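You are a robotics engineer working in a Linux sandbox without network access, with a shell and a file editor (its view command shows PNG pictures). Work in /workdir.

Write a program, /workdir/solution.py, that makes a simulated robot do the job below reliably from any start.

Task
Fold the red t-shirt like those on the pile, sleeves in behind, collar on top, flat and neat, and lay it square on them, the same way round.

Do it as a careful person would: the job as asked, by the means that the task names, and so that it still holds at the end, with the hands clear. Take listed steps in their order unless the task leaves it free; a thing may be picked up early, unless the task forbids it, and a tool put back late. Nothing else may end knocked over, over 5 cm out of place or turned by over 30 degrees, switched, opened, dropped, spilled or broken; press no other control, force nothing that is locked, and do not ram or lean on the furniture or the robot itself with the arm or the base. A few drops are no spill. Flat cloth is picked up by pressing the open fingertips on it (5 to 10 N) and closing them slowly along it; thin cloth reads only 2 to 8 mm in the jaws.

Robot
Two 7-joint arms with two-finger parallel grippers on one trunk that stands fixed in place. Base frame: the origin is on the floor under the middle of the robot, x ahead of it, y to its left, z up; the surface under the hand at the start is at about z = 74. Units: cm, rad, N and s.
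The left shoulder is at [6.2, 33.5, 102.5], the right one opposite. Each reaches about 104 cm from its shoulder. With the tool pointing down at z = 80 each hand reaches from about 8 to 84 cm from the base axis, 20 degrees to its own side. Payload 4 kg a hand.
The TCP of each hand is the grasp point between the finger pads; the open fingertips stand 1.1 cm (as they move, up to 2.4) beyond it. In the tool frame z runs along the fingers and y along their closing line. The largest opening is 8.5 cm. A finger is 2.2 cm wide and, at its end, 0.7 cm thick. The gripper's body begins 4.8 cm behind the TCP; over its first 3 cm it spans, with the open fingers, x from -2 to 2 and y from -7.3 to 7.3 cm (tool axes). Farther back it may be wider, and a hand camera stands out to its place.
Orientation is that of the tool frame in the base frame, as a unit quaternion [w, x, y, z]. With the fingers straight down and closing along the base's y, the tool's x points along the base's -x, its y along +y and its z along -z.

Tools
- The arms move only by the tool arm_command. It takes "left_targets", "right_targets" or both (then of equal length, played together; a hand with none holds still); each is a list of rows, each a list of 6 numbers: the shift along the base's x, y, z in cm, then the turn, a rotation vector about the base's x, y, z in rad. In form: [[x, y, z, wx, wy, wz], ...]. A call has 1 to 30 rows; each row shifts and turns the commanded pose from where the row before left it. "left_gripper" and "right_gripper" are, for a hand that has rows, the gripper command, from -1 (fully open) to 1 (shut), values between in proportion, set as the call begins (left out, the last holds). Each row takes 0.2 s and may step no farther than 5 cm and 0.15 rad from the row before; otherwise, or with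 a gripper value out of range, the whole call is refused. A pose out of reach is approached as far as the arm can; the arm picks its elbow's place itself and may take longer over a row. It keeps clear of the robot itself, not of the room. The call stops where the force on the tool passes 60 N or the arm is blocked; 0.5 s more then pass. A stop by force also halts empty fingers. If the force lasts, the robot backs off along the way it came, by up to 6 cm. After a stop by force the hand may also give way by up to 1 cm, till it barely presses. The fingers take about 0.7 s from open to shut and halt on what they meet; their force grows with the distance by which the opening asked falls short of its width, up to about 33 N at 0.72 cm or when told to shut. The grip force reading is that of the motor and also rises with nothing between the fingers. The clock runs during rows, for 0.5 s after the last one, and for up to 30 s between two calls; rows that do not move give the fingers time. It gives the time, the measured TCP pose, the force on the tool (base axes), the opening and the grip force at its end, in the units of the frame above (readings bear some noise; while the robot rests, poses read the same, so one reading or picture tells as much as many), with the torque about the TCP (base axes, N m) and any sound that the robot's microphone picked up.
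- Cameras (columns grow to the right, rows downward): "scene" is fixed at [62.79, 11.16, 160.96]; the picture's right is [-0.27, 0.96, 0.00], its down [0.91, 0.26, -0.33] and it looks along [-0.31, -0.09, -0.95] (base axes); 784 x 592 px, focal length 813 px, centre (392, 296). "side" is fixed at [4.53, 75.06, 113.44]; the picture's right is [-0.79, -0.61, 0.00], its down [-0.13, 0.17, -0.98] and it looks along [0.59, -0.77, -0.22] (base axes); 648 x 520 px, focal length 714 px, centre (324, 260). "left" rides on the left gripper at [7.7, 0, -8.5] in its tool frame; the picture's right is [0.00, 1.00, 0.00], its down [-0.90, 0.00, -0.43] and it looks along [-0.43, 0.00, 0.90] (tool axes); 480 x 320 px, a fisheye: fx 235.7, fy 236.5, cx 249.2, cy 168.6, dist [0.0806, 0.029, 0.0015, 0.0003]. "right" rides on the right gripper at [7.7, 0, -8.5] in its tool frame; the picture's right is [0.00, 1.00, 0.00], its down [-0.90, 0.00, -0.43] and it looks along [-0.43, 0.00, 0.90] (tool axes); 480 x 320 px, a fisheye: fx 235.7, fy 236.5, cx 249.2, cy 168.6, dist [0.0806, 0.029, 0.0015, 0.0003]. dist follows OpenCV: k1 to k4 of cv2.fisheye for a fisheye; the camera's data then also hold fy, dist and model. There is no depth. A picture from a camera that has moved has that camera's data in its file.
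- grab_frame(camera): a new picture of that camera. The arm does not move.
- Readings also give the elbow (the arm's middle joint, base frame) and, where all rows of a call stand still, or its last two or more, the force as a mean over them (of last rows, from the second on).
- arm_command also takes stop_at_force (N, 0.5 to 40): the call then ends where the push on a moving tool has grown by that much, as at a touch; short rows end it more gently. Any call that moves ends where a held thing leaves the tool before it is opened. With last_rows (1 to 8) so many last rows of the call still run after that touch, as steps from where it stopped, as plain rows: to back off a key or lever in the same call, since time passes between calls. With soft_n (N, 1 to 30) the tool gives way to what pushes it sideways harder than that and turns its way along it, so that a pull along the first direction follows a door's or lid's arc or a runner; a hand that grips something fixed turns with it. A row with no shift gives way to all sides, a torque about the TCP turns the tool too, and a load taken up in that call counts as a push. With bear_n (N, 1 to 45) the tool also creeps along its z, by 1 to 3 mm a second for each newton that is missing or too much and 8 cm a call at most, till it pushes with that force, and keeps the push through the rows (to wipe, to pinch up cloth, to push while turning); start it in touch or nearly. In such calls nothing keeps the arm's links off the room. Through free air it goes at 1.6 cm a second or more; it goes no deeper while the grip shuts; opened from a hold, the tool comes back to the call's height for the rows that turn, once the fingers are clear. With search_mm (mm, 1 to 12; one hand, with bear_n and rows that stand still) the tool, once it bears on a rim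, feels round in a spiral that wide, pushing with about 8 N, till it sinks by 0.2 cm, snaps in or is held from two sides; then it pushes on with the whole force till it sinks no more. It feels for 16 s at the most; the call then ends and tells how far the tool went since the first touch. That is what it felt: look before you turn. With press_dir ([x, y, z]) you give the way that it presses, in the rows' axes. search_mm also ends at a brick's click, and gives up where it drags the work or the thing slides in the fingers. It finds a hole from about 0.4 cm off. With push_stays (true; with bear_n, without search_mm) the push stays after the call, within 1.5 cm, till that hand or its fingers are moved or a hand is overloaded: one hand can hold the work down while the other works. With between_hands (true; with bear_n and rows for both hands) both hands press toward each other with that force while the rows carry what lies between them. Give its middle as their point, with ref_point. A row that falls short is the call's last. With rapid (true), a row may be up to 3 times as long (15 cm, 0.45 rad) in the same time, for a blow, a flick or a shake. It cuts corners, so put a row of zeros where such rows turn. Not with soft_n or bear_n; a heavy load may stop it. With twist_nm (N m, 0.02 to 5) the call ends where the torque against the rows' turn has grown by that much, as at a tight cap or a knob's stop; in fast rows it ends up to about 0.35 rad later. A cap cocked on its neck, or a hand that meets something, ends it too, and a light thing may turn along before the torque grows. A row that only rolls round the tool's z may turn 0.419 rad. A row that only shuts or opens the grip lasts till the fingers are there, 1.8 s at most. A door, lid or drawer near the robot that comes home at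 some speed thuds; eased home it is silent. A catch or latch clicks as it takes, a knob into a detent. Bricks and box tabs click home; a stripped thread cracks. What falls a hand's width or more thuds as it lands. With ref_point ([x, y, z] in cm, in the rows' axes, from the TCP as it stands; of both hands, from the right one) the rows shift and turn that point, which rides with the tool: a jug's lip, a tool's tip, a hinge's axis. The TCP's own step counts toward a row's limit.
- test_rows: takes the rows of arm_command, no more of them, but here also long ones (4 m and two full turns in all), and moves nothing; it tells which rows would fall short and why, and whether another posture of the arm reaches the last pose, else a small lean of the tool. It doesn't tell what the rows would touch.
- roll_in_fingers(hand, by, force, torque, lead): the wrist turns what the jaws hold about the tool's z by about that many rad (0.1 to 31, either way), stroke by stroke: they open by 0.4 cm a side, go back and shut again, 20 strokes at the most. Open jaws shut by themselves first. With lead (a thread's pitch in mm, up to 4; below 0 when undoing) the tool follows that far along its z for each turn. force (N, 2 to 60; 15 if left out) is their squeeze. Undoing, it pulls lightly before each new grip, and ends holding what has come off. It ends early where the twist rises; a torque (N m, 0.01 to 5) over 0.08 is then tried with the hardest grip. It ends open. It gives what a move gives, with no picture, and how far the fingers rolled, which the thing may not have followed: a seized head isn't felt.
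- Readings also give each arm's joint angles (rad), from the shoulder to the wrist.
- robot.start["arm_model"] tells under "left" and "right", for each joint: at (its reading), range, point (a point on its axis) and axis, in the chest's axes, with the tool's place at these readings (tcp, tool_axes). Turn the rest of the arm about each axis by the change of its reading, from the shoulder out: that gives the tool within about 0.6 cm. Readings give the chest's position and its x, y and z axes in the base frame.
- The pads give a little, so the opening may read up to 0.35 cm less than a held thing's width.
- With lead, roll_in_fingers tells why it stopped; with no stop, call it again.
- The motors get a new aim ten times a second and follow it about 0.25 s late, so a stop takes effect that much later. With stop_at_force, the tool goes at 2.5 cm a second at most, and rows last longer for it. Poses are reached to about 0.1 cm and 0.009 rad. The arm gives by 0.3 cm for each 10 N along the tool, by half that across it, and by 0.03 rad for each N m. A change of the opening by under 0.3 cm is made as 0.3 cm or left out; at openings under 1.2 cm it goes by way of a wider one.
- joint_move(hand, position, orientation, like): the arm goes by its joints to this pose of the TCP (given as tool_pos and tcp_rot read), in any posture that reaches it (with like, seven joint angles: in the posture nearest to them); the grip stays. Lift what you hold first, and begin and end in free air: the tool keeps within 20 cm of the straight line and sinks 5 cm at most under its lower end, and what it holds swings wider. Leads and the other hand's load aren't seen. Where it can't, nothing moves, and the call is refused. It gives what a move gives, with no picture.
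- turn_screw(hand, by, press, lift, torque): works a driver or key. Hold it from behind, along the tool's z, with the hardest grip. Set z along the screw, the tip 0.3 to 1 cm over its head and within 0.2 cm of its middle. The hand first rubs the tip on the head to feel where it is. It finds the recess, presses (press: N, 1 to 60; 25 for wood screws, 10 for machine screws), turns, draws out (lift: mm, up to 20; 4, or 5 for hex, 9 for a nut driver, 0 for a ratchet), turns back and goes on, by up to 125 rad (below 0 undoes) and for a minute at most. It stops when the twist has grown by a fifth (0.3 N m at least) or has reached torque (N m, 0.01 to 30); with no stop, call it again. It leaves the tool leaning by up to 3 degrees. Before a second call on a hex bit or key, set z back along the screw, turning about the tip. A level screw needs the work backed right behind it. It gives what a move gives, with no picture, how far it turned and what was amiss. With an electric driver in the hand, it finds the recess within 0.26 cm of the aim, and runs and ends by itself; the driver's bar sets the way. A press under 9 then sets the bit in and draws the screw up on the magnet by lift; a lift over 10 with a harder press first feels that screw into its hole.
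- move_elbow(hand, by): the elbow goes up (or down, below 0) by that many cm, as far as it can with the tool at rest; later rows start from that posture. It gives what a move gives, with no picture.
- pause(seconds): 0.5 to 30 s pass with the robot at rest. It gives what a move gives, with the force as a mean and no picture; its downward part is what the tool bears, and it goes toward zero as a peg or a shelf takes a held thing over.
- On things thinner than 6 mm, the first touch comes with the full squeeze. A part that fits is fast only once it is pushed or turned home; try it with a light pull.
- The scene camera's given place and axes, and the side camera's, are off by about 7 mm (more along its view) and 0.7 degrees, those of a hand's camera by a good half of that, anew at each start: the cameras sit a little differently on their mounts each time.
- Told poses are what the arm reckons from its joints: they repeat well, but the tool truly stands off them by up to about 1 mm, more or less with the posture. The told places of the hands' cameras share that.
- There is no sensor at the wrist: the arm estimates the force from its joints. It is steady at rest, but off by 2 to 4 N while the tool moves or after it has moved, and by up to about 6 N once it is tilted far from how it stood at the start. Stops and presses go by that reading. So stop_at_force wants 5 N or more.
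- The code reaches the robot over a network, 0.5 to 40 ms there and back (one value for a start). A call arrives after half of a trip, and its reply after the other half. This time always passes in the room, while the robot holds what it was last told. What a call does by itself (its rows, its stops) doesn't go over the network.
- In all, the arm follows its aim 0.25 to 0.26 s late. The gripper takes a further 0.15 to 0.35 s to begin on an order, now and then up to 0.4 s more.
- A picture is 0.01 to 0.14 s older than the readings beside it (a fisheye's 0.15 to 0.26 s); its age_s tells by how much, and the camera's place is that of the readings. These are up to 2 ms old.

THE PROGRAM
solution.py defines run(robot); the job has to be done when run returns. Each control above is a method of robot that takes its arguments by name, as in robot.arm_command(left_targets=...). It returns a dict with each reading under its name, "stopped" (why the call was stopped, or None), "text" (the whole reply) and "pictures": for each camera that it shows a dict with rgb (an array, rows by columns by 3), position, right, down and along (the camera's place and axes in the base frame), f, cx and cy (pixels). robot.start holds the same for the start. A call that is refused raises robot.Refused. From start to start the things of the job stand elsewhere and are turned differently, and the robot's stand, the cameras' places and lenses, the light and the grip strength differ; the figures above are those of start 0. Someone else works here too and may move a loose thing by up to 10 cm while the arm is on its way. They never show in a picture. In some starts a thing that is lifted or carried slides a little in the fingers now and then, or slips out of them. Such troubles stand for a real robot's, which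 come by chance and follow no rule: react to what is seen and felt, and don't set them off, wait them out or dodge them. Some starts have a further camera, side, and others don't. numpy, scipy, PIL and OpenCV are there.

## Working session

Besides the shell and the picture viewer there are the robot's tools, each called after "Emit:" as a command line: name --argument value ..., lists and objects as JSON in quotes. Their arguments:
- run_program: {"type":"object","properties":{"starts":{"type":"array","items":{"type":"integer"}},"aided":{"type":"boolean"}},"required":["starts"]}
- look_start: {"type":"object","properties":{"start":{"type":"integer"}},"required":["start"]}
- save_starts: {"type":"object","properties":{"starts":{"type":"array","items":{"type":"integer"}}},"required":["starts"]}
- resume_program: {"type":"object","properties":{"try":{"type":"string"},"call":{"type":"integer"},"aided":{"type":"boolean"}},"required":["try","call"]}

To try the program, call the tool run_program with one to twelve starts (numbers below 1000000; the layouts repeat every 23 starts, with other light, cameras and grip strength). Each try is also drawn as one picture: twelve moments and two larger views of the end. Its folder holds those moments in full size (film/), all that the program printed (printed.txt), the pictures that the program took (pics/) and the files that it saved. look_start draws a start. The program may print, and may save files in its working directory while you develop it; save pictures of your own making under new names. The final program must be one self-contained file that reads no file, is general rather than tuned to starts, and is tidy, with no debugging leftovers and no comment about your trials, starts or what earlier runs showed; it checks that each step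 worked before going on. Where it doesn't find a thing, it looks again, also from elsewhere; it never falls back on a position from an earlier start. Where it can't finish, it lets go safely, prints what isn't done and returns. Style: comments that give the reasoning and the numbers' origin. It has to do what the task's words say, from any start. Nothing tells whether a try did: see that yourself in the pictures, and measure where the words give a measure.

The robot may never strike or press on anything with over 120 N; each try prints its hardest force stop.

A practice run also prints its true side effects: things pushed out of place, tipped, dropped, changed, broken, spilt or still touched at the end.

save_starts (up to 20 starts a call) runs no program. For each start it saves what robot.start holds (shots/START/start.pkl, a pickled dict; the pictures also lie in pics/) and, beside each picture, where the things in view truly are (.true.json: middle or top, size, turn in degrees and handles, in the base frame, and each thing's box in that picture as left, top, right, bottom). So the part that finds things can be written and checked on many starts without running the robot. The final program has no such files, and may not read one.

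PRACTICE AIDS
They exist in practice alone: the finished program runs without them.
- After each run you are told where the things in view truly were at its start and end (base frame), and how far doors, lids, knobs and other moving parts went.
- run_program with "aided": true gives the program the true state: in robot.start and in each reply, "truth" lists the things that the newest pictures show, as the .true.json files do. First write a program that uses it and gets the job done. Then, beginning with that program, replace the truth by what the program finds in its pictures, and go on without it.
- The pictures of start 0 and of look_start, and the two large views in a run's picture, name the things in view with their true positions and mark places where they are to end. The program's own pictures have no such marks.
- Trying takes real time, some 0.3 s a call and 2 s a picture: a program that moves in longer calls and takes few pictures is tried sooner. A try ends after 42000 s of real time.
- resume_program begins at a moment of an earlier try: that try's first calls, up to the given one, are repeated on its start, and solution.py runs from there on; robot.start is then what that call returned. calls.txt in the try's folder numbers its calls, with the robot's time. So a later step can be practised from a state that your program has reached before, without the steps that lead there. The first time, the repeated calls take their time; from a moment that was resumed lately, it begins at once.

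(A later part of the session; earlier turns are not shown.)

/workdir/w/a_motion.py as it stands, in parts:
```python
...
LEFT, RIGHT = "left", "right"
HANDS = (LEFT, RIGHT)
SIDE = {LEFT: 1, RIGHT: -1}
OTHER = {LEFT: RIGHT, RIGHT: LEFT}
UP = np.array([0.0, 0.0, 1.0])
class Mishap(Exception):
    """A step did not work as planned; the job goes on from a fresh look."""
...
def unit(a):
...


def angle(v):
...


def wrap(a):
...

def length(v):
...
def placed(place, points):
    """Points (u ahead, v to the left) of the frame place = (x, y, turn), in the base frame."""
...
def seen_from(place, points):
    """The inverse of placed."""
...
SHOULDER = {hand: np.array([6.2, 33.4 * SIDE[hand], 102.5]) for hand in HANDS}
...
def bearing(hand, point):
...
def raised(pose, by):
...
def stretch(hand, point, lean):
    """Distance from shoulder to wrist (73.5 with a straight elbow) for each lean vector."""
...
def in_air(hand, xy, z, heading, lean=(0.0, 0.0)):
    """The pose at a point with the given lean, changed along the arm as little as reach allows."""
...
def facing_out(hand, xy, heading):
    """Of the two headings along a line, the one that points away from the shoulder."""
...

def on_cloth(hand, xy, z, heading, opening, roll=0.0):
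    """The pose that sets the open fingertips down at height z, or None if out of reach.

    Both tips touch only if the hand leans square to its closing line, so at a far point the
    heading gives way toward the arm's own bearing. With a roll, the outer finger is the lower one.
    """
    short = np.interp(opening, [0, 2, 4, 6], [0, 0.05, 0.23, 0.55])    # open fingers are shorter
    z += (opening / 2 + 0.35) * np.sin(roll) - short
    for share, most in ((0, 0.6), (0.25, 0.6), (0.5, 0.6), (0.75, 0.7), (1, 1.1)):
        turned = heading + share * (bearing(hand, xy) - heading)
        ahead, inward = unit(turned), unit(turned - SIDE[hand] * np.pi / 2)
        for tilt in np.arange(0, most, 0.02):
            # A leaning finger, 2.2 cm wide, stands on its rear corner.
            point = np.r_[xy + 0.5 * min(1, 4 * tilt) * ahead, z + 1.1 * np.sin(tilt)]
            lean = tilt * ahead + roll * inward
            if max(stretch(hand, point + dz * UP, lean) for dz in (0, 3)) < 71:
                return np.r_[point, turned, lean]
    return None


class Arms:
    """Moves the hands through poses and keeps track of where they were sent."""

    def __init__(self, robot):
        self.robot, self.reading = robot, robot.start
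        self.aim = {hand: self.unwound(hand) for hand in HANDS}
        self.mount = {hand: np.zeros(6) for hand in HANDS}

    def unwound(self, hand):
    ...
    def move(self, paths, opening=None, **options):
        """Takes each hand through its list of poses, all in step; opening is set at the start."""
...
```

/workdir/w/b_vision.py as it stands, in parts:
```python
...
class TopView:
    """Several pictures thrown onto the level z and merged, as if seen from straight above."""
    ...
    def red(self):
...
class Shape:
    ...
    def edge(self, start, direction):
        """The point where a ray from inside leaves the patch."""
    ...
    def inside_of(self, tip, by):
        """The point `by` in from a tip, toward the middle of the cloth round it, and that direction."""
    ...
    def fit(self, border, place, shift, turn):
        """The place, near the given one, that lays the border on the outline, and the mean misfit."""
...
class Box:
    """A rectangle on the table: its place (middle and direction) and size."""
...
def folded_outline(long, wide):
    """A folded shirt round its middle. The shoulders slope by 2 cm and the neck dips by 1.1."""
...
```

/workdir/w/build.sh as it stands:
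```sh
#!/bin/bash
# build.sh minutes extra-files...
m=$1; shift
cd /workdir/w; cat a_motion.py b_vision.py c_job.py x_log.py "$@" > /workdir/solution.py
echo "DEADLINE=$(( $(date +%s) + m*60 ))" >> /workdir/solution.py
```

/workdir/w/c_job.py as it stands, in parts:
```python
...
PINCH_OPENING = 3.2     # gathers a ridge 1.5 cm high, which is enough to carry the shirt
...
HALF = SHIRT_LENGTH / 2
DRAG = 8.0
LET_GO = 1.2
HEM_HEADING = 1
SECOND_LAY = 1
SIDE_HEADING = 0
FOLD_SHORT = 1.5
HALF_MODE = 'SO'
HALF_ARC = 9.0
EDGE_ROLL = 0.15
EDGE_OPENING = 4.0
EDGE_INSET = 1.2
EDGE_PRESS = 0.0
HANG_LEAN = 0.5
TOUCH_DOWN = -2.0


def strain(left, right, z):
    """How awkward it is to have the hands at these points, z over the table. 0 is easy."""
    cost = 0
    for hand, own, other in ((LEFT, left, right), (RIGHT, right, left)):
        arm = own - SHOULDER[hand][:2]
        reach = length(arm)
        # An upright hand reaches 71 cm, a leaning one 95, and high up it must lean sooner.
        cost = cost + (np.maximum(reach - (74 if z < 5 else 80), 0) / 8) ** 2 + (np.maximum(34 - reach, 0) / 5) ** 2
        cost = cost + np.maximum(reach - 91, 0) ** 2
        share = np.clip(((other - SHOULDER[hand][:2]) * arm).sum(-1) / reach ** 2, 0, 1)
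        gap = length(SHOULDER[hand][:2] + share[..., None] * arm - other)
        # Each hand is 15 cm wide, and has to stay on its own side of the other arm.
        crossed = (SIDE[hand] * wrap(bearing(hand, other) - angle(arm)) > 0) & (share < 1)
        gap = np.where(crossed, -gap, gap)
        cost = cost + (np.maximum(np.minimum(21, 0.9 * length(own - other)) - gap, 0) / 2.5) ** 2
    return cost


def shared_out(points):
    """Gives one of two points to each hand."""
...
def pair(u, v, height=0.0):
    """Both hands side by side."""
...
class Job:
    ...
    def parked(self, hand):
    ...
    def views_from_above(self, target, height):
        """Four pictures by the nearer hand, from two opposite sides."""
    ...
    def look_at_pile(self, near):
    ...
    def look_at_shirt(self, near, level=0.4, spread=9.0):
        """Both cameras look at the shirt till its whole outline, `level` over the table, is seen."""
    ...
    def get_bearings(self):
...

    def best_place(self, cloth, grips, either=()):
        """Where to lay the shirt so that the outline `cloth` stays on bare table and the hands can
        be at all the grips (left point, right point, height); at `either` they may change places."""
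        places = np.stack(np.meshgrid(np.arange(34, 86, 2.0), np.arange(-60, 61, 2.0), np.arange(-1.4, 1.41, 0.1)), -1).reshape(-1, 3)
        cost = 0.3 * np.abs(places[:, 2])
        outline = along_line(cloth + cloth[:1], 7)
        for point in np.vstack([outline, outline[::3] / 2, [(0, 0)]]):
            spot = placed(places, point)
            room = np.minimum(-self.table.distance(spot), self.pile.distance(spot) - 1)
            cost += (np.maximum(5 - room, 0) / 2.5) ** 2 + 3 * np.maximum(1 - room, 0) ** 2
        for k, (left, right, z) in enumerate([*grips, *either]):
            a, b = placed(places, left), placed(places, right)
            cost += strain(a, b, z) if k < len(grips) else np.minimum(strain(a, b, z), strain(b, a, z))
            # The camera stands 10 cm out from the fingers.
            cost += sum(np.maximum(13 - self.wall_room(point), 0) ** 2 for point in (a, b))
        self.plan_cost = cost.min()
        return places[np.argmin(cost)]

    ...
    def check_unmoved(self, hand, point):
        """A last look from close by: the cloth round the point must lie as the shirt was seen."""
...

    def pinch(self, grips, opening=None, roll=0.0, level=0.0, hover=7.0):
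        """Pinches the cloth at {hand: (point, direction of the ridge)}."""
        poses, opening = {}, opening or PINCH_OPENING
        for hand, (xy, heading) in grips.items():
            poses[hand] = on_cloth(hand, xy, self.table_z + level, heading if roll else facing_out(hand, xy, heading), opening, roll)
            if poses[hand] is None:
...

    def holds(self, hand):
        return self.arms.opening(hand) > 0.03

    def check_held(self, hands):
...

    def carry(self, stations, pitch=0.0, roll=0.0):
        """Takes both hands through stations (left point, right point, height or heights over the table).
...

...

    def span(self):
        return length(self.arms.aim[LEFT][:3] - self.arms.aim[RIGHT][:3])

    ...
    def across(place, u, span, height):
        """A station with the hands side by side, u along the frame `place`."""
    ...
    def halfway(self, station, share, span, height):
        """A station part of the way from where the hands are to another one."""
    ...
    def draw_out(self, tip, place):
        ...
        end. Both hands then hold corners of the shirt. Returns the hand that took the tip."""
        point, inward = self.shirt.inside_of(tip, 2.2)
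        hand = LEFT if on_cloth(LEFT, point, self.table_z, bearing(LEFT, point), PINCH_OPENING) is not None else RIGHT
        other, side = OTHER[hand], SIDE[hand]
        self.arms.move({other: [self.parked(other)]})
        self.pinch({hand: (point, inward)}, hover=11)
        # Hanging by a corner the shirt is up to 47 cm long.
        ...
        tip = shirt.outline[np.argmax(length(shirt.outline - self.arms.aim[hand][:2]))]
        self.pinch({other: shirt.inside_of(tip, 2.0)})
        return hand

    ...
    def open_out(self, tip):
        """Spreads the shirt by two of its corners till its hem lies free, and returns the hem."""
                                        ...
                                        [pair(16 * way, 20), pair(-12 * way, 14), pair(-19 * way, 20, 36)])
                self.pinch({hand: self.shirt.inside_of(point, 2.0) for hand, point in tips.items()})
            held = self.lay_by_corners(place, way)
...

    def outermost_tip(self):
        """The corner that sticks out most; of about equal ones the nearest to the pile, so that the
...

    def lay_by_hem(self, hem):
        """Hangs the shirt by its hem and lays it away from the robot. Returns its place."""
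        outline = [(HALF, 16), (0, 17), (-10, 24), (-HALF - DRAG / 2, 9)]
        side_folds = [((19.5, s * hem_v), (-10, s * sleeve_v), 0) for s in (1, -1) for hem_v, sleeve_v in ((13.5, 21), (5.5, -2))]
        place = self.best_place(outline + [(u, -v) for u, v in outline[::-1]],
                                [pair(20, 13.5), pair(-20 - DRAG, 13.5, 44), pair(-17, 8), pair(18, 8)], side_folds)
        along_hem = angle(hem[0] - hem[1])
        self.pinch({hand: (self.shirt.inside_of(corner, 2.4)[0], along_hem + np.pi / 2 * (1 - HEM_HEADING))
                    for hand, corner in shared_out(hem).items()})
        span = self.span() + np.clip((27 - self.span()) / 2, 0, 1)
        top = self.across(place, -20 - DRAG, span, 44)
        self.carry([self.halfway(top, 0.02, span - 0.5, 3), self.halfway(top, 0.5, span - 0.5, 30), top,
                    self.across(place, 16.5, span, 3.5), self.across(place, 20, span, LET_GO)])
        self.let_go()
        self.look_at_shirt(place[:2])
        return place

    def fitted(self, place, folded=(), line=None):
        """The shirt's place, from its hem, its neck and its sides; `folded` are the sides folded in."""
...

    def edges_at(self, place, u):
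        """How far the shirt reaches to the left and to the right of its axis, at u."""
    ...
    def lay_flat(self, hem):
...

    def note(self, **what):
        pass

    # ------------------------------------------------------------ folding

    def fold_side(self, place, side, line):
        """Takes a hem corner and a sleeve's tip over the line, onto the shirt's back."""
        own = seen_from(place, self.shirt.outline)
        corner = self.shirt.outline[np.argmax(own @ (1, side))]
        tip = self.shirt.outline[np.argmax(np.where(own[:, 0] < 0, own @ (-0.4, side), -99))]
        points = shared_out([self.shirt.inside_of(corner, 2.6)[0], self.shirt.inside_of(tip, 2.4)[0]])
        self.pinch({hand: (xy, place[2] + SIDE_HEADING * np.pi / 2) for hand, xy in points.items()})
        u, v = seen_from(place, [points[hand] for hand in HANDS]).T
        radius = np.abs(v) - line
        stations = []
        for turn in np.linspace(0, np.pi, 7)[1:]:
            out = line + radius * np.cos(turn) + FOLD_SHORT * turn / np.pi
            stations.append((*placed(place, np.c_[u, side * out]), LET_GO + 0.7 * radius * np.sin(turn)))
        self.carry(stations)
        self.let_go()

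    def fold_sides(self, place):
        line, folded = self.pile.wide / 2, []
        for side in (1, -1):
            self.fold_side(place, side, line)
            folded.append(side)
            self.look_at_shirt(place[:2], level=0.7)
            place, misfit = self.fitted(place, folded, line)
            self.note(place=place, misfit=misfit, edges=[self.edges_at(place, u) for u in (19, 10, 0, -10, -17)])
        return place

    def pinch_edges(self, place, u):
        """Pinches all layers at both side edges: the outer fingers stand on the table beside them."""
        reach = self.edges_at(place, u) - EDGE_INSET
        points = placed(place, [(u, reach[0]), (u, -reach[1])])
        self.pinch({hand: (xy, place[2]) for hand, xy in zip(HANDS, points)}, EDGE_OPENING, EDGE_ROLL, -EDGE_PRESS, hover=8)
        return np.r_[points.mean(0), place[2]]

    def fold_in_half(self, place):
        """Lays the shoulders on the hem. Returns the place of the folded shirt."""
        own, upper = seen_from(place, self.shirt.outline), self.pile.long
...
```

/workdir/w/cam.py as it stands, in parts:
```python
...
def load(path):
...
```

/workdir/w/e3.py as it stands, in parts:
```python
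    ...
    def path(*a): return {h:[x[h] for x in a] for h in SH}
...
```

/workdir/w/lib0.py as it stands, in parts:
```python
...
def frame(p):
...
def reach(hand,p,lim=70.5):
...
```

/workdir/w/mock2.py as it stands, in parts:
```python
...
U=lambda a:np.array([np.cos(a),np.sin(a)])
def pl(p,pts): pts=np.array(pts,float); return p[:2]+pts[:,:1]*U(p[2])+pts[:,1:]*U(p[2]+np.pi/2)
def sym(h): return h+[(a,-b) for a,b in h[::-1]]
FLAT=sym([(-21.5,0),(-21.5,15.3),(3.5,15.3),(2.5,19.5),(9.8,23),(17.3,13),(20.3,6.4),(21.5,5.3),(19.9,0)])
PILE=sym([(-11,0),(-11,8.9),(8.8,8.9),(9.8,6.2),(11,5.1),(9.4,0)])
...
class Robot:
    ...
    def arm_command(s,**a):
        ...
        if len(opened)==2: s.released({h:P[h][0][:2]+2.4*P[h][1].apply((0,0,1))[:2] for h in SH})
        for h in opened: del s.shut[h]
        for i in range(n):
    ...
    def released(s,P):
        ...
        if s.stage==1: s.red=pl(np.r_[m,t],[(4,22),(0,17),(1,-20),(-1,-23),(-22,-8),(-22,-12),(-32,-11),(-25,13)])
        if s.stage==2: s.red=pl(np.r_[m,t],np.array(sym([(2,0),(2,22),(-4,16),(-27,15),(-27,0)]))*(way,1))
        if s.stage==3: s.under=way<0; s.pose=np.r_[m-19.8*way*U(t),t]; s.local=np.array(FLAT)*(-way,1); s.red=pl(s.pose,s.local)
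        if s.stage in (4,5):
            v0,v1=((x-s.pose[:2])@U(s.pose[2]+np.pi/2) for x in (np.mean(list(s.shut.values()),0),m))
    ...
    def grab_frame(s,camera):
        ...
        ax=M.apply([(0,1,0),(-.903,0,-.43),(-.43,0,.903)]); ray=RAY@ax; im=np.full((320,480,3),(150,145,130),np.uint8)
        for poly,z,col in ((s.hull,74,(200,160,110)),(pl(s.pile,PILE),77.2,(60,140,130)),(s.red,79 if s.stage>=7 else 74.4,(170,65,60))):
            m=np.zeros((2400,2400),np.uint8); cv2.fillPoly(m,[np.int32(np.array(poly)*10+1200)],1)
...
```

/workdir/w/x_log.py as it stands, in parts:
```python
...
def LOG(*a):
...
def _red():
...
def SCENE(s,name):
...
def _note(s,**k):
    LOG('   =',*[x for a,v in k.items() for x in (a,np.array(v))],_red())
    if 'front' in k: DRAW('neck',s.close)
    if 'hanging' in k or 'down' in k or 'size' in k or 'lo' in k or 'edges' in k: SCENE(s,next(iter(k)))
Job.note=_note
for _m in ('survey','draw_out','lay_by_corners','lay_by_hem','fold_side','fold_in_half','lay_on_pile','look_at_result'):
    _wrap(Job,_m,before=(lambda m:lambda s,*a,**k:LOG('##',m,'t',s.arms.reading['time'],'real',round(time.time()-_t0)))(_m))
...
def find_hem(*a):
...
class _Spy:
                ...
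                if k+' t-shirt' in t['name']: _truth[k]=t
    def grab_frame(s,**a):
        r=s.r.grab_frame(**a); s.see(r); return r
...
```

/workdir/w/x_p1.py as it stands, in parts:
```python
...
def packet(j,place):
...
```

```bash
cd /workdir/w; ls scenes; cp c_job.py old2_c_job.py; cp a_motion.py old2_a_motion.py
python3 - <<'E'
import re
a=open('a_motion.py').read()
i=a.index('def on_cloth('); j=a.index('class Arms:')
a=a[:i]+'''def on_cloth(hand, xy, z, heading, opening, lean=np.zeros(2)):
    """The pose that sets the open fingers down at height z, or None if out of reach.

    To reach farther the hand adds to the given lean only square to its closing line, which keeps
    both tips at their heights; where that is not enough, its heading gives way toward the arm's.
    """
    pitch, roll = lean @ unit(heading), lean @ unit(heading + np.pi / 2)
    short = np.interp(opening, [0, 2, 4, 6, 8.5], [0, 0.05, 0.23, 0.55, 1.3])    # open fingers are shorter
    z += (opening / 2 + 0.35) * abs(np.sin(roll)) - short
    for share, most in ((0, 0.6), (0.25, 0.6), (0.5, 0.6), (0.75, 0.7), (1, 1.1)):
        turned = heading + share * (bearing(hand, xy) - heading)
        for tilt in np.arange(pitch, most, 0.02):
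            # A leaning finger, 2.2 cm wide, stands on one corner.
            point = np.r_[xy + 0.5 * np.clip(4 * tilt, -1, 1) * unit(turned), z + 1.1 * abs(np.sin(tilt))]
            lean = tilt * unit(turned) + roll * unit(turned + np.pi / 2)
            if max(stretch(hand, point + dz * UP, lean) for dz in (0, 3)) < 71:
                return np.r_[point, turned, lean]
    return None


'''+a[j:]
open('a_motion.py','w').write(a)

c=open('c_job.py').read()
i=c.index('DRAG = 8.0'); j=c.index('def strain(')
c=c[:i]+'''DRAG = 8.0
LET_GO = 1.2
SPREAD_V = 12.5
SPREAD_LIFT = 17.0
HEM_SLACK = 1.2
CUFF_SLACK = 0.6
CUFF_ARC = 0.7
CUFF_AT = 0.0
WIPE = 3.5
OVERSHOOT = 2.0
HALF_ARC = 4.0
TRANSFER = 'neck'
SCOOP = 0.6
BITE = 2.6
PAT = False
SECOND_LAY = -1


'''+c[j:]

i=c.index('    def pinch(self'); j=c.index('    def holds(self')
c=c[:i]+'''    def pinch(self, grips, opening=PINCH_OPENING, roll=0.0, apart=0.0, scoop=0.0, level=0.0, hover=8.0):
        """Pinches the cloth at {hand: (point, direction of the closing line)}.

        At an edge that direction points inward, and `roll` brings the outer finger down to the
        table while the inner one stands on the cloth. With scoop = 1 only the outer one travels.
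        """
        poses, middle = {}, np.mean([xy for xy, _ in grips.values()], 0)
        for hand, (xy, inward) in grips.items():
            lean = roll * unit(inward) + apart * unit(angle(middle - xy))
            poses[hand] = on_cloth(hand, xy, self.table_z + level, facing_out(hand, xy, inward + np.pi / 2), opening, lean)
            if poses[hand] is None:
                raise Mishap("the cloth is out of reach")
        self.arms.move({h: [in_air(h, pose[:2], pose[2] + hover, pose[3], pose[4:])] for h, pose in poses.items()}, opening=opening)
        for hand, (xy, _) in grips.items():
            self.check_unmoved(hand, xy)
        shifts = {h: opening / 2 * np.r_[scoop * unit(inward), -0.5 * np.sin(roll), 0, 0, 0] for h, (_, inward) in grips.items()}
        for deeper in (0.0, 0.15, 0.3):
            self.arms.move({h: [raised(pose, 2.5), raised(pose, 0.6), raised(pose, -deeper)] for h, pose in poses.items()})
            self.arms.move({h: [self.arms.aim[h] + share * shifts[h] for share in ((0.4, 0.8, 1) if scoop else (0,))]
                            for h in poses}, opening=0)
            poses = {h: pose for h, pose in poses.items() if not self.holds(h)}
            if not poses:
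                return
            self.arms.move({h: [raised(pose, 2.5)] for h, pose in poses.items()}, opening=opening + 0.8)
        raise Mishap("the fingers got no cloth")

    def tip_grip(self, tip, by):
        """A pinch whose ridge points at a tip of the shirt."""
        point, inward = self.shirt.inside_of(tip, by)
        return point, inward + np.pi / 2

    def edge_grip(self, start, outward, inset=0.5):
        """A pinch of the edge that a ray from start meets: of the fingers' 3.2 cm, 1.1 lie beside it."""
        return self.shirt.edge(start, unit(outward)) - inset * unit(outward), outward + np.pi

'''+c[j:]

i=c.index('    def carry(self'); j=c.index('    def span(self')
c=c[:i]+'''    def carry(self, stations, apart=0.0):
        """Takes both hands through stations (left point, right point, height over the table).
        The hands turn with the line between them, so the cloth is not twisted."""
        aims = self.arms.aim
        here = np.r_[aims[LEFT][:3], aims[RIGHT][:3]]
        line, turned = angle(here[:2] - here[3:5]), 0.0
        paths = {hand: [] for hand in HANDS}
        for left, right, height in stations:
            z = self.table_z + np.broadcast_to(height, 2)
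            there = np.r_[left, z[0], right, z[1]]
            for share in np.linspace(0, 1, int(length((there - here).reshape(2, 3)).max() / 4.3) + 2)[1:]:
                points = (here + share * (there - here)).reshape(2, 3)
                span = (1 - share) * length(here[:2] - here[3:5]) + share * length(left - right)
                turned += wrap(angle(points[0] - points[1]) - line - turned)
                for hand, point in zip(HANDS, points):
                    outward = SIDE[hand] * unit(line + turned)
                    xy = points[:, :2].mean(0) + span / 2 * outward
                    paths[hand].append(in_air(hand, xy, point[2], aims[hand][3] + turned, -apart * outward))
            here = there
        self.lead(paths)

    def lead(self, paths):
        """Moves hands that hold cloth. A leaning hand ends higher: its lower finger must not scrape."""
        self.arms.move({h: path[:-1] + [raised(path[-1], 1.2 * np.sin(length(path[-1][4:])))] for h, path in paths.items()})
        self.check_held(paths)

    def let_go(self, wipes=None):
        """Opens the fingers and lifts them. With {hand: direction} they first slide on that way,
        so that the rear finger strokes down the edge that the pinch has turned up."""
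        aims, paths = self.arms.aim, {}
        if wipes:
            self.arms.move({h: [aims[h]] for h in wipes}, opening=3.0)
        for hand in wipes or HANDS:
            pose, way = aims[hand], unit(wipes[hand]) if wipes else 0
            steps = ((0.45, 0), (1, 0.4), (1.1, 4), (0.8, 11)) if wipes else ((0, 0), (0, 3), (0, np.clip(self.table_z + 30 - pose[2], 3, 12)))
            paths[hand] = [in_air(hand, pose[:2] + on * WIPE * way, pose[2] + up, pose[3], pose[4:]) for on, up in steps]
        self.arms.move(paths, opening=None if wipes else PINCH_OPENING + 0.5)

'''+c[j:]

c=c.replace('''        point, inward = self.shirt.inside_of(tip, 2.2)
        hand = LEFT''','''        point, closing = self.tip_grip(tip, 2.2)
        hand = LEFT''').replace('self.pinch({hand: (point, inward)}, hover=11)','self.pinch({hand: (point, closing)}, hover=11)')
c=c.replace('self.pinch({other: self.shirt.inside_of(tip, 2.0)})','XX').replace('self.pinch({other: shirt.inside_of(tip, 2.0)})','self.pinch({other: self.tip_grip(tip, 2.0)})')
c=c.replace('self.pinch({hand: self.shirt.inside_of(point, 2.0) for hand, point in tips.items()})','self.pinch({hand: self.tip_grip(point, 2.0) for hand, point in tips.items()})')

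i=c.index('    def lay_by_hem(self'); j=c.index('    def fitted(self')
c=c[:i]+'''    def lay_by_hem(self, hem):
        """Hangs the shirt by its hem and lays it away from the robot. Returns its place."""
        outline = [(HALF + 2, 16), (0, 17), (-10, 24), (-HALF - DRAG / 2, 9)]
        side_folds = [((19.5, s * hem_v), (-7, s * cuff_v), 0) for s in (1, -1) for hem_v, cuff_v in ((14.5, 21.5), (4, -4))]
        place = self.best_place(outline + [(u, -v) for u, v in outline[::-1]],
                                [pair(20, 13.5), pair(-20 - DRAG, 13.5, 44), pair(-18, 12.5), pair(-19, 8), pair(22, 8)],
                                side_folds, collar=(HALF + 1, 0))
        self.pinch({hand: (self.shirt.inside_of(corner, 2.4)[0], angle(hem[0] - hem[1])) for hand, corner in shared_out(hem).items()})
        span = self.span() + np.clip((27 - self.span()) / 2, 0, 1)
        top = self.across(place, -20 - DRAG, span, 44)
        self.carry([self.halfway(top, 0.02, span - 0.5, 3), self.halfway(top, 0.5, span - 0.5, 30), top,
                    self.across(place, 16.5, span, 3.5), self.across(place, 20, span, LET_GO)])
        self.let_go()
        self.look_at_shirt(place[:2])
        return place

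'''+c[j:]
c=c.replace('def best_place(self, cloth, grips, either=()):','def best_place(self, cloth, grips, either=(), collar=None):')
c=c.replace('''        self.plan_cost = cost.min()
''','''        if collar is not None:
            # A pinch at a far edge needs an upright hand.
            cost += (np.maximum(length(placed(places, collar) - SHOULDER[self.pile_hand()][:2]) - 66, 0) / 2.5) ** 2
        self.plan_cost = cost.min()
''')
c=c.replace('''    def best_place(''','''    def pile_hand(self):
        """The hand nearer to the pile's collar."""
        return min(HANDS, key=lambda h: length(placed(self.pile.place, (self.pile.long / 2, 0)) - SHOULDER[h][:2]))

    def best_place(''')

i=c.index('    def note(self')
c=c[:i]+'''    def note(self, **what):
        pass

    def pinch_shoulders(self, place, vs):
        """Pinches both shoulder seams, vs to the left and right of the axis. Returns the hands' frame."""
        self.pinch({hand: self.edge_grip(placed(place, (-10, SIDE[hand] * v)), place[2] + np.pi, 0.6) for hand, v in zip(HANDS, vs)},
                   roll=0.1, apart=0.2 * (sum(vs) < 20))
        left, right = (self.arms.aim[hand][:2] for hand in HANDS)
        return np.r_[(left + right) / 2, angle(left - right) - np.pi / 2]

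    def spread_sleeves(self, place):
        """The sleeves' tips end up tucked under. Lifted by the shoulders they hang free, and lie down spread."""
        held, span = self.pinch_shoulders(place, (SPREAD_V, SPREAD_V)), self.span()
        high = SPREAD_LIFT
        self.carry([self.across(held, 0.8, span, 3), self.across(held, 0.4 * high, span, 0.65 * high), self.across(held, 0.75 * high, span, high)])
        self.note(lifted=1)
        self.carry([self.across(held, 0.25 * high, span, 0.65 * high), self.across(held, -1, span, 3.5), self.across(held, -1, span, LET_GO)])
        self.let_go({hand: place[2] + np.pi for hand in HANDS})
        self.look_at_shirt(place[:2])
        place, misfit = self.fitted(place)
        own = seen_from(place, self.shirt.outline)
        self.note(place=place, misfit=misfit, ends=(own[:, 0].min(), own[:, 0].max()), sleeves=(own[:, 1].max(), own[:, 1].min()))
        return place

    # ------------------------------------------------------------ folding

    def fold_over(self, ends, arcs, fullness=1.0):
        """Swings each hand over an arc of the given height to its end pose."""
        paths = {}
        for hand, end in ends.items():
            paths[hand] = []
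            for turn in np.linspace(0, np.pi, 7)[1:]:
                pose = self.arms.aim[hand] + (end - self.arms.aim[hand]) * (1 - np.cos(turn)) / 2
                paths[hand].append(in_air(hand, pose[:2], pose[2] + arcs[hand] * abs(np.sin(turn)) ** fullness, pose[3], pose[4:]))
        self.arms.move(paths)
        self.check_held(HANDS)

    def fold_side(self, place, side, line, height):
        """Takes a hem corner and a cuff over the line, onto the shirt's back."""
        hem = self.edge_grip(placed(place, (HALF - 2.4, 0)), place[2] + side * np.pi / 2)
        cuff = self.edge_grip(placed(place, (-11.5 - CUFF_AT, side * 13)), place[2] + side * 1.08)
        at_hem = LEFT if strain(hem[0], cuff[0], 0) <= strain(cuff[0], hem[0], 0) else RIGHT
        grips = {at_hem: hem, OTHER[at_hem]: cuff}
        self.pinch(grips, roll=0.08, level=-0.05)
        ends, arcs, wipes = {}, {}, {}
        for hand, (xy, inward) in grips.items():
            # What the inner finger stood on goes to its mirror image; the fold's bend uses up a little.
            u, v = seen_from(place, xy + PINCH_OPENING / 2 * unit(inward))
            slack, z = (HEM_SLACK, 1.4) if hand == at_hem else (CUFF_SLACK, height)
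            wipes[hand] = 2 * place[2] + np.pi - inward
            heading = self.arms.aim[hand][3] + wrap(wipes[hand] - inward)
            target = placed(place, (u, side * (2 * line + slack) - v))
            ends[hand] = on_cloth(hand, target, self.table_z + z, heading, 0)
            if ends[hand] is None:
                raise Mishap("the fold is out of reach")
            arcs[hand] = 0.6 + CUFF_ARC * (abs(v) - line)
        self.fold_over(ends, arcs, 0.8)
        self.let_go(wipes)

    def fold_sides(self, place):
        line, folded = self.pile.wide / 2 + 0.2, []
        for side, height in ((1, 1.3), (-1, 2.0)):
            self.fold_side(place, side, line, height)
            folded.append(side)
            self.look_at_shirt(place[:2], level=0.7)
            place, misfit = self.fitted(place, folded, line)
            self.note(place=place, misfit=misfit, edges=[self.edges_at(place, u) for u in (19, 10, 0, -10, -17)])
        return place

    def fold_in_half(self, place):
        """Lays the shoulders on the hem. Returns the place of the folded shirt."""
        hem = seen_from(place, self.shirt.edge(place[:2], unit(place[2])))[0]
        self.strip, self.hem = self.shirt, placed(place, (hem, 0))
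        held = self.pinch_shoulders(place, self.edges_at(place, -16) - 1.6)
        travel, ends = (hem + OVERSHOOT - seen_from(place, held[:2])[0]) * unit(place[2]), {}
        for hand in HANDS:
            pose = self.arms.aim[hand]
            end = in_air(hand, pose[:2] + travel, self.table_z + 2.4, pose[3], -0.2 * SIDE[hand] * unit(place[2] + np.pi / 2))
            ends[hand] = raised(end, 1.2 * np.sin(length(end[4:])))
        self.fold_over(ends, {hand: HALF_ARC + 0.8 for hand in HANDS}, 0.5)
        self.let_go({hand: place[2] for hand in HANDS})
        return self.look_at_packet(np.r_[placed(place, (hem - 9, 0)), place[2]])

    def look_at_packet(self, place):
        shirt = self.look_at_shirt(place[:2], level=1.5, spread=5)
        own = seen_from(place, shirt.outline)
        size = np.ptp(own, axis=0)
        place, misfit = shirt.fit(folded_outline(*size), np.r_[placed(place, (own.min(0) + own.max(0)) / 2), place[2]], 2, 0.15)
        self.packet = Box(place, *size)
        self.note(place=place, misfit=misfit, size=size, hem=seen_from(place, self.hem), edges=[self.edges_at(place, u) for u in (7, 0, -7)])
        return place

    def pat(self, place):
        left = lambda h: SIDE[h] * unit(place[2] + np.pi / 2)
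        for u in (-8.5, -3):
            poses = {h: on_cloth(h, placed(place, (u, 5.8 * SIDE[h])), self.table_z + 1.0, place[2], 4.5, -0.3 * left(h)) for h in HANDS}
            self.arms.move({h: [raised(p, 9), raised(p, 4), raised(p, 1.5), p, p, raised(p, 3), raised(p, 9)] for h, p in poses.items()}, opening=4.5)
        return self.look_at_packet(place)

    def lay_by_neck(self, place):
        """Lifts the folded shirt by the back of the neck and the hem under it, and lays it on the pile."""
        hand, pile, long = self.pile_hand(), self.pile.place, self.packet.long
        hem, neck = (seen_from(place, point)[0] for point in (self.hem, self.shirt.edge(place[:2], unit(place[2]))))
        outer, inner = max(neck, hem) + 0.8, min(neck, hem) - BITE
        self.arms.move({OTHER[hand]: [self.parked(OTHER[hand])]})
        self.pinch({hand: (placed(place, ((outer + inner) / 2, 0)), place[2] + np.pi)}, outer - inner, roll=0.14, scoop=SCOOP, level=-0.25, hover=10)
        start, top = self.arms.aim[hand], self.pile_top - self.table_z
        held, hang = np.r_[start[:2], place[2]], inner + long / 2
        grip = seen_from(place, start[:2])[0]

        def over(frame, u, height):
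            return in_air(hand, placed(frame, (u, 0)), self.table_z + height, start[3] + wrap(frame[2] - place[2]))

        high = top + hang + 4.5
        self.lead({hand: [over(held, -0.3, 3), over(held, -0.25 * hang, 0.65 * hang), over(held, -0.65 * hang, high)]})
        self.note(hanging=1)
        self.lead({hand: [over(pile, 2 - long / 2, high)]})
        self.lead({hand: [over(pile, 3 - long / 2, top + hang), over(pile, grip - 0.4 * hang, top + 0.7 * hang),
                          over(pile, grip - 1.5, top + 5), over(pile, grip, top + 1.2)]})
        self.note(down=1)
        self.let_go({hand: pile[2]})

    def lay_by_sides(self, place):
        long, pile, top = self.packet.long, self.pile.place, self.pile_top - self.table_z
        u = min(long / 2 - 5, seen_from(place, self.hem)[0] - 2.6)
        middle, edges = placed(place, (u, 0)), {}
        for hand in HANDS:
            out = SIDE[hand] * unit(place[2] + np.pi / 2)
            near, far = sorted(length(shape.edge(middle, out) - middle) for shape in (self.strip, self.shirt))
            edges[hand] = near - BITE, min(far, near + 2.5) + 0.7
        opening = max(b - a for a, b in edges.values())
        self.pinch({h: (placed(place, (u, SIDE[h] * (edges[h][1] - opening / 2))), place[2] - SIDE[h] * np.pi / 2) for h in HANDS},
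                   opening, roll=0.28, scoop=SCOOP, level=-0.35, hover=10)
        aims = self.arms.aim
        held, span, hang = np.r_[(aims[LEFT][:2] + aims[RIGHT][:2]) / 2, place[2]], self.span() + 0.8, u + long / 2
        pile = np.r_[placed(pile, (0, seen_from(place, held[:2])[1])), pile[2]]
        self.carry([self.across(held, -0.3, span, 3), self.across(held, -0.25 * hang, span, 0.7 * hang),
                    self.across(held, -0.5 * hang, span, top + hang + 2)], 0.28)
        self.note(hanging=1)
        self.carry([self.across(pile, u - 0.75 * hang, span, top + hang + 2), self.across(pile, u - 0.72 * hang, span, top + hang - 1),
                    self.across(pile, u - 0.35 * hang, span, top + 0.6 * hang), self.across(pile, u - 1.2, span, top + 4),
                    self.across(pile, u + 0.3, span, top + 1.4)], 0.28)
        self.note(down=1)
        self.let_go({hand: pile[2] + SIDE[hand] * np.pi / 2 for hand in HANDS})

    def lay_on_pile(self, place):
        if PAT:
            place = self.pat(place)
        self.look_at_pile(self.pile.place[:2])
        (self.lay_by_neck if TRANSFER == 'neck' else self.lay_by_sides)(place)

    def look_at_result(self):
        shots = self.views_from_above(self.pile.place[:2], 32)
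        shape = TopView(shots, self.pile.place[:2], 30, self.pile_top + 1.5).red()
        if shape is not None:
            self.shirt = shape
            own = seen_from(self.pile.place, shape.outline)
            self.note(lo=own.min(0), hi=own.max(0), pile=(self.pile.long / 2, self.pile.wide / 2), area=shape.area)

    def attempt(self):
        self.look_at_shirt(self.shirt.middle)
        hem = find_hem(self.shirt)
        if hem is None or strain(*shared_out(hem).values(), 0) > 20:
            hem = self.open_out(self.outermost_tip())
        self.lay_on_pile(self.fold_in_half(self.fold_sides(self.spread_sleeves(self.lay_flat(hem)))))
        self.look_at_result()


def run(robot):
    job = Job(robot)
    job.get_bearings()
    for _ in range(5):
        try:
            job.attempt()
            return
        except Mishap as mishap:
            print("starting again:", mishap)
            job.let_go()
'''
open('c_job.py','w').write(c)

x=open('x_log.py').read()
x=x.replace("if 'hanging' in k or","if 'lifted' in k or ('sleeves' in k and 'front' not in k) or 'hanging' in k or")
x=x.replace("'lay_by_hem','fold_side'","'lay_by_hem','spread_sleeves','fold_side'")
x=x.replace("    LOG('   =',*[x for a,v in k.items() for x in (a,np.array(v))],_red())\n","")
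x=x.replace("SCENE(s,next(iter(k)))\n","SCENE(s,next(iter(k)))\n    LOG('   =',*[x for a,v in k.items() for x in (a,np.array(v))],_red())\n")
open('x_log.py','w').write(x)

m=open('mock2.py').read()
m=m.replace("FLAT=sym([(-21.5,0),(-21.5,15.3),(3.5,15.3),(2.5,19.5),(9.8,23),","FLAT=sym([(-21.5,0),(-21.5,15.3),(3.3,15.3),(2.6,19.8),(11,24.2),")
m=m.replace("        for h in opened: del","        if len(opened)==1 and s.stage>=7: s.stage=8; s.red=pl(s.pile,PILE)\n        for h in opened: del")
i=m.index("        if s.stage in (4,5):"); j=m.index("    def grab_frame")
m=m[:i]+'''        if s.stage in (5,6):
            v0=(np.mean(list(s.shut.values()),0)-s.pose[:2])@U(s.pose[2]+np.pi/2)
            s.local[:,1]=np.minimum(s.local[:,1],9) if v0>0 else np.maximum(s.local[:,1],-9); s.red=pl(s.pose,s.local)
        if s.stage==7: s.red=pl(np.r_[m-11*U(s.pose[2]),s.pose[2]],PILE)
        if s.stage==8: s.red=pl(s.pile,PILE)
'''+m[j:]
m=m.replace("79 if s.stage>=7","79 if s.stage>=8")
m=m.replace("if s.stage==2: s.red=pl(np.r_[m,t],np.array(sym([(2,0),(2,22),(-4,16),(-27,15),(-27,0)]))*(way,1))","if s.stage==2: s.red=pl(np.r_[m,t],np.array(sym([(2,0),(2,22),(-4,16),(-27,15),(-27,0)]))*(way,1))")
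open('mock2.py','w').write(m)
E
cat > x_b6.py <<'E'
ATTEMPTS=1
VARIANTS={0:dict(TRANSFER='sides',SCOOP=0.3,BITE=3.0),
1:dict(TRANSFER='sides',SCOOP=0.0,BITE=3.0,SPREAD_V=14.5,CUFF_AT=2.0,PAT=True),
4:dict(TRANSFER='sides',SCOOP=0.6,BITE=2.6,SPREAD_V=10.5,CUFF_ARC=0.9,HALF_ARC=8.0),
5:dict(TRANSFER='sides',SCOOP=0.3,BITE=2.2,SPREAD_LIFT=22.0,CUFF_ARC=0.45,OVERSHOOT=0.5),
2:dict(SCOOP=0.6),
11:dict(SCOOP=0.0,BITE=3.2,SPREAD_V=14.5,CUFF_ARC=0.9),
12:dict(SCOOP=1.0,SPREAD_V=10.5,CUFF_AT=2.0,OVERSHOOT=0.5),
13:dict(SCOOP=0.6,BITE=3.5,SPREAD_LIFT=13.0,HALF_ARC=8.0),
22:dict(SCOOP=0.3,SPREAD_LIFT=22.0,CUFF_ARC=0.45,HEM_SLACK=2.0,CUFF_SLACK=1.5,PAT=True),
14:dict(SCOOP=0.6,SPREAD_V=14.5,SPREAD_LIFT=13.0,WIPE=5.0,OVERSHOOT=0.5,HALF_ARC=2.5),
19:dict(SCOOP=1.0,BITE=2.0,CUFF_ARC=0.9,CUFF_AT=2.0,HEM_SLACK=2.0,CUFF_SLACK=1.5),
3:dict(SCOOP=0.0,BITE=2.6,SPREAD_V=16.0,WIPE=2.5,OVERSHOOT=0.5)}
E
cd ..; w/build.sh 200 x_var.py x_b6.py; (timeout 550 python3 w/mock2.py 0 1 4 5 2 11 & timeout 550 python3 w/mock2.py 12 13 22 14 19 3; wait)
```

```text
0.pkl
1.pkl
10.pkl
11.pkl
12.pkl
13.pkl
14.pkl
15.pkl
16.pkl
17.pkl
18.pkl
19.pkl
2.pkl
20.pkl
21.pkl
22.pkl
3.pkl
4.pkl
5.pkl
6.pkl
7.pkl
8.pkl
9.pkl
12 st 8 aw 71 stretch=70.87@4 -near=-29.42@0 j6=1.91@2 -low=-6.24@7 -gap=-12.95@6 j7=2.06@2 outside=-13.12@0 [60.0,-10.0,0.0]cost0.0 [58.0,-12.0,0.0]cost0.0 [56.0,-2.0,-0.9]cost5.23
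0 st 8 aw 72 stretch=70.98@4 -near=-27.24@3 j6=1.92@2 -low=-5.99@7 -gap=-13.0@7 j7=1.89@2 outside=-11.66@2 [58.0,18.0,-0.1]cost0.03 [54.0,16.0,-0.6]cost29.48 [54.0,16.0,-0.6]cost29.48
mishap the cloth is out of reach
13 st 5 aw 53 stretch=70.91@3 -near=-29.42@0 j6=1.91@0 -low=-6.33@0 -gap=-16.44@2 j7=2.16@2 outside=18.34@0 [70.0,-32.0,0.6]cost4.67 [68.0,-26.0,1.0]cost208.77 [68.0,-26.0,1.0]cost208.77
1 st 8 aw 75 stretch=71.86@7 -near=-29.42@0 j6=1.84@0 -low=-5.8@7 -gap=-10.75@7 j7=3.11@7 outside=-4.26@0 [60.0,32.0,0.0]cost1.55 [62.0,28.0,-1.0]cost185.27 [62.0,28.0,-1.0]cost185.27
22 st 8 aw 70 stretch=71.43@7 -near=-29.21@0 j6=1.84@0 -low=-4.33@7 -gap=-11.73@6 j7=2.02@2 outside=-18.33@3 [66.0,8.0,0.0]cost0.43 [66.0,4.0,0.0]cost0.04 [68.0,8.0,-1.0]cost62.06
4 st 8 aw 73 stretch=70.87@4 -near=-29.21@0 j6=1.93@1 -low=-5.42@7 -gap=-12.9@6 j7=1.93@2 outside=-17.05@2 [62.0,18.0,-0.1]cost0.14 [64.0,14.0,-0.8]cost61.02 [64.0,14.0,-0.8]cost61.02
14 st 8 aw 70 stretch=70.83@4 -near=-28.73@0 j6=1.87@2 -low=-6.25@4 -gap=-13.01@6 j7=1.83@2 outside=-9.47@0 [58.0,26.0,-0.1]cost0.08 [58.0,20.0,-0.6]cost78.31 [58.0,20.0,-0.6]cost78.31
5 st 8 aw 71 stretch=70.96@0 -near=-29.05@3 j6=1.84@0 -low=-6.01@7 -gap=-13.01@6 j7=1.94@2 outside=-15.22@1 [60.0,14.0,0.0]cost0.02 [58.0,16.0,0.0]cost0.0 [54.0,10.0,-0.7]cost9.62
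2 st 8 aw 71 stretch=70.89@0 -near=-29.21@0 j6=1.94@2 -low=-5.29@7 -gap=-13.1@6 j7=2.02@2 outside=-14.08@0 [60.0,-8.0,0.0]cost0.0 [58.0,-2.0,-0.9]cost10.31 [58.0,-2.0,-0.9]cost10.31
19 st 8 aw 72 stretch=70.91@2 -near=-29.42@0 j6=1.84@0 -low=-5.54@4 outside=0.09@0 -gap=-10.3@7 j7=2.76@7 [60.0,38.0,0.1]cost4.05 [60.0,34.0,0.0]cost2.66 [62.0,34.0,-1.1]cost237.35
11 st 8 aw 70 stretch=70.87@7 -near=-29.21@0 j6=1.9@2 -low=-7.04@4 -gap=-13.39@6 j7=1.93@2 outside=-14.64@1 [60.0,6.0,0.0]cost0.0 [56.0,4.0,0.0]cost0.0 [54.0,8.0,-0.7]cost7.9
3 st 8 aw 70 stretch=70.9@4 -near=-29.21@0 j6=1.9@2 -low=-7.15@7 -gap=-13.29@6 j7=1.94@2 outside=-13.85@2 [60.0,6.0,0.0]cost0.0 [54.0,6.0,-0.7]cost7.93 [54.0,6.0,-0.7]cost7.93
```

```bash
cd /workdir; python3 - <<'E'
import pickle,numpy as np,cv2
for k in range(23):
    d=pickle.load(open(f'w/scenes/{k}.pkl','rb')); r=cv2.minAreaRect(np.float32(d['hull'])); print(k,np.round(cv2.boxPoints(r)).astype(int).tolist(),d['pile'].round(1),np.mean(d['heap'],0).round())
E
f=""; for k in 13 1 19 22 14 4; do f="$f /tmp/mock/$k/d01_survey.png"; done; python3 w/sheet.py w/s.png 3 500 500 $f
```

```text
0 [[27, -63], [98, -63], [98, 72], [27, 72]] [ 59.  -20.   -0.1] [53.  8.]
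1 [[37, -43], [109, -43], [109, 94], [37, 94]] [67.1 -7.9  0.3] [66. 31.]
2 [[32, -84], [104, -84], [104, 53], [32, 53]] [ 67.2 -50.1  -0.5] [63. -6.]
3 [[27, -72], [99, -72], [99, 63], [27, 63]] [ 47.7 -30.5  -0. ] [51. -0.]
4 [[37, -69], [110, -69], [110, 69], [37, 69]] [ 57.5 -22.6   0.2] [66.  3.]
5 [[26, -68], [99, -68], [99, 66], [26, 66]] [ 51.7 -26.4  -0.4] [59.  3.]
6 [[26, -73], [98, -73], [98, 63], [26, 63]] [ 48.3 -31.    0.5] [56.  6.]
7 [[30, -83], [101, -84], [104, 53], [32, 54]] [ 61.4 -37.1   0.4] [62. -3.]
8 [[25, -63], [97, -64], [99, 72], [27, 73]] [ 47.3 -29.6  -0.1] [49. 16.]
9 [[36, -73], [109, -73], [109, 62], [36, 62]] [ 53.3 -34.5  -0.2] [64. -2.]
10 [[20, -76], [93, -76], [93, 58], [20, 58]] [ 53.1 -47.5   0.6] [41.  0.]
11 [[27, -76], [98, -76], [98, 58], [27, 58]] [ 60.4 -34.6  -0.6] [56.  2.]
12 [[27, -135], [99, -135], [99, 43], [27, 43]] [ 56.7 -53.4  -0.4] [ 52. -15.]
13 [[-36, -104], [16, -155], [143, -23], [91, 27]] [ 49.2 -61.3  -0.8] [ 68. -39.]
14 [[32, -58], [103, -58], [103, 79], [32, 79]] [ 65.1 -16.1  -0.6] [58. 13.]
15 [[27, -63], [98, -63], [98, 74], [27, 74]] [ 43.6 -25.8   0.1] [60. 18.]
16 [[21, -136], [93, -136], [93, 47], [21, 47]] [ 55.  -57.    0.5] [ 49. -17.]
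17 [[31, 67], [31, -67], [102, -67], [102, 67]] [ 52.4 -29.    0.3] [61.  2.]
18 [[32, -81], [104, -81], [104, 53], [32, 53]] [ 59.1 -37.    0.4] [62. -3.]
19 [[37, -33], [108, -33], [108, 166], [37, 166]] [68.7 -0.6  0.6] [65. 47.]
20 [[36, -73], [108, -73], [108, 64], [36, 64]] [ 58.9 -35.3   0.3] [66.  0.]
21 [[20, -77], [93, -77], [93, 59], [20, 59]] [ 45.2 -38.8   0.1] [52. -7.]
22 [[42, -78], [114, -78], [114, 57], [42, 57]] [ 76.4 -31.3   0.1] [68. -7.]
```

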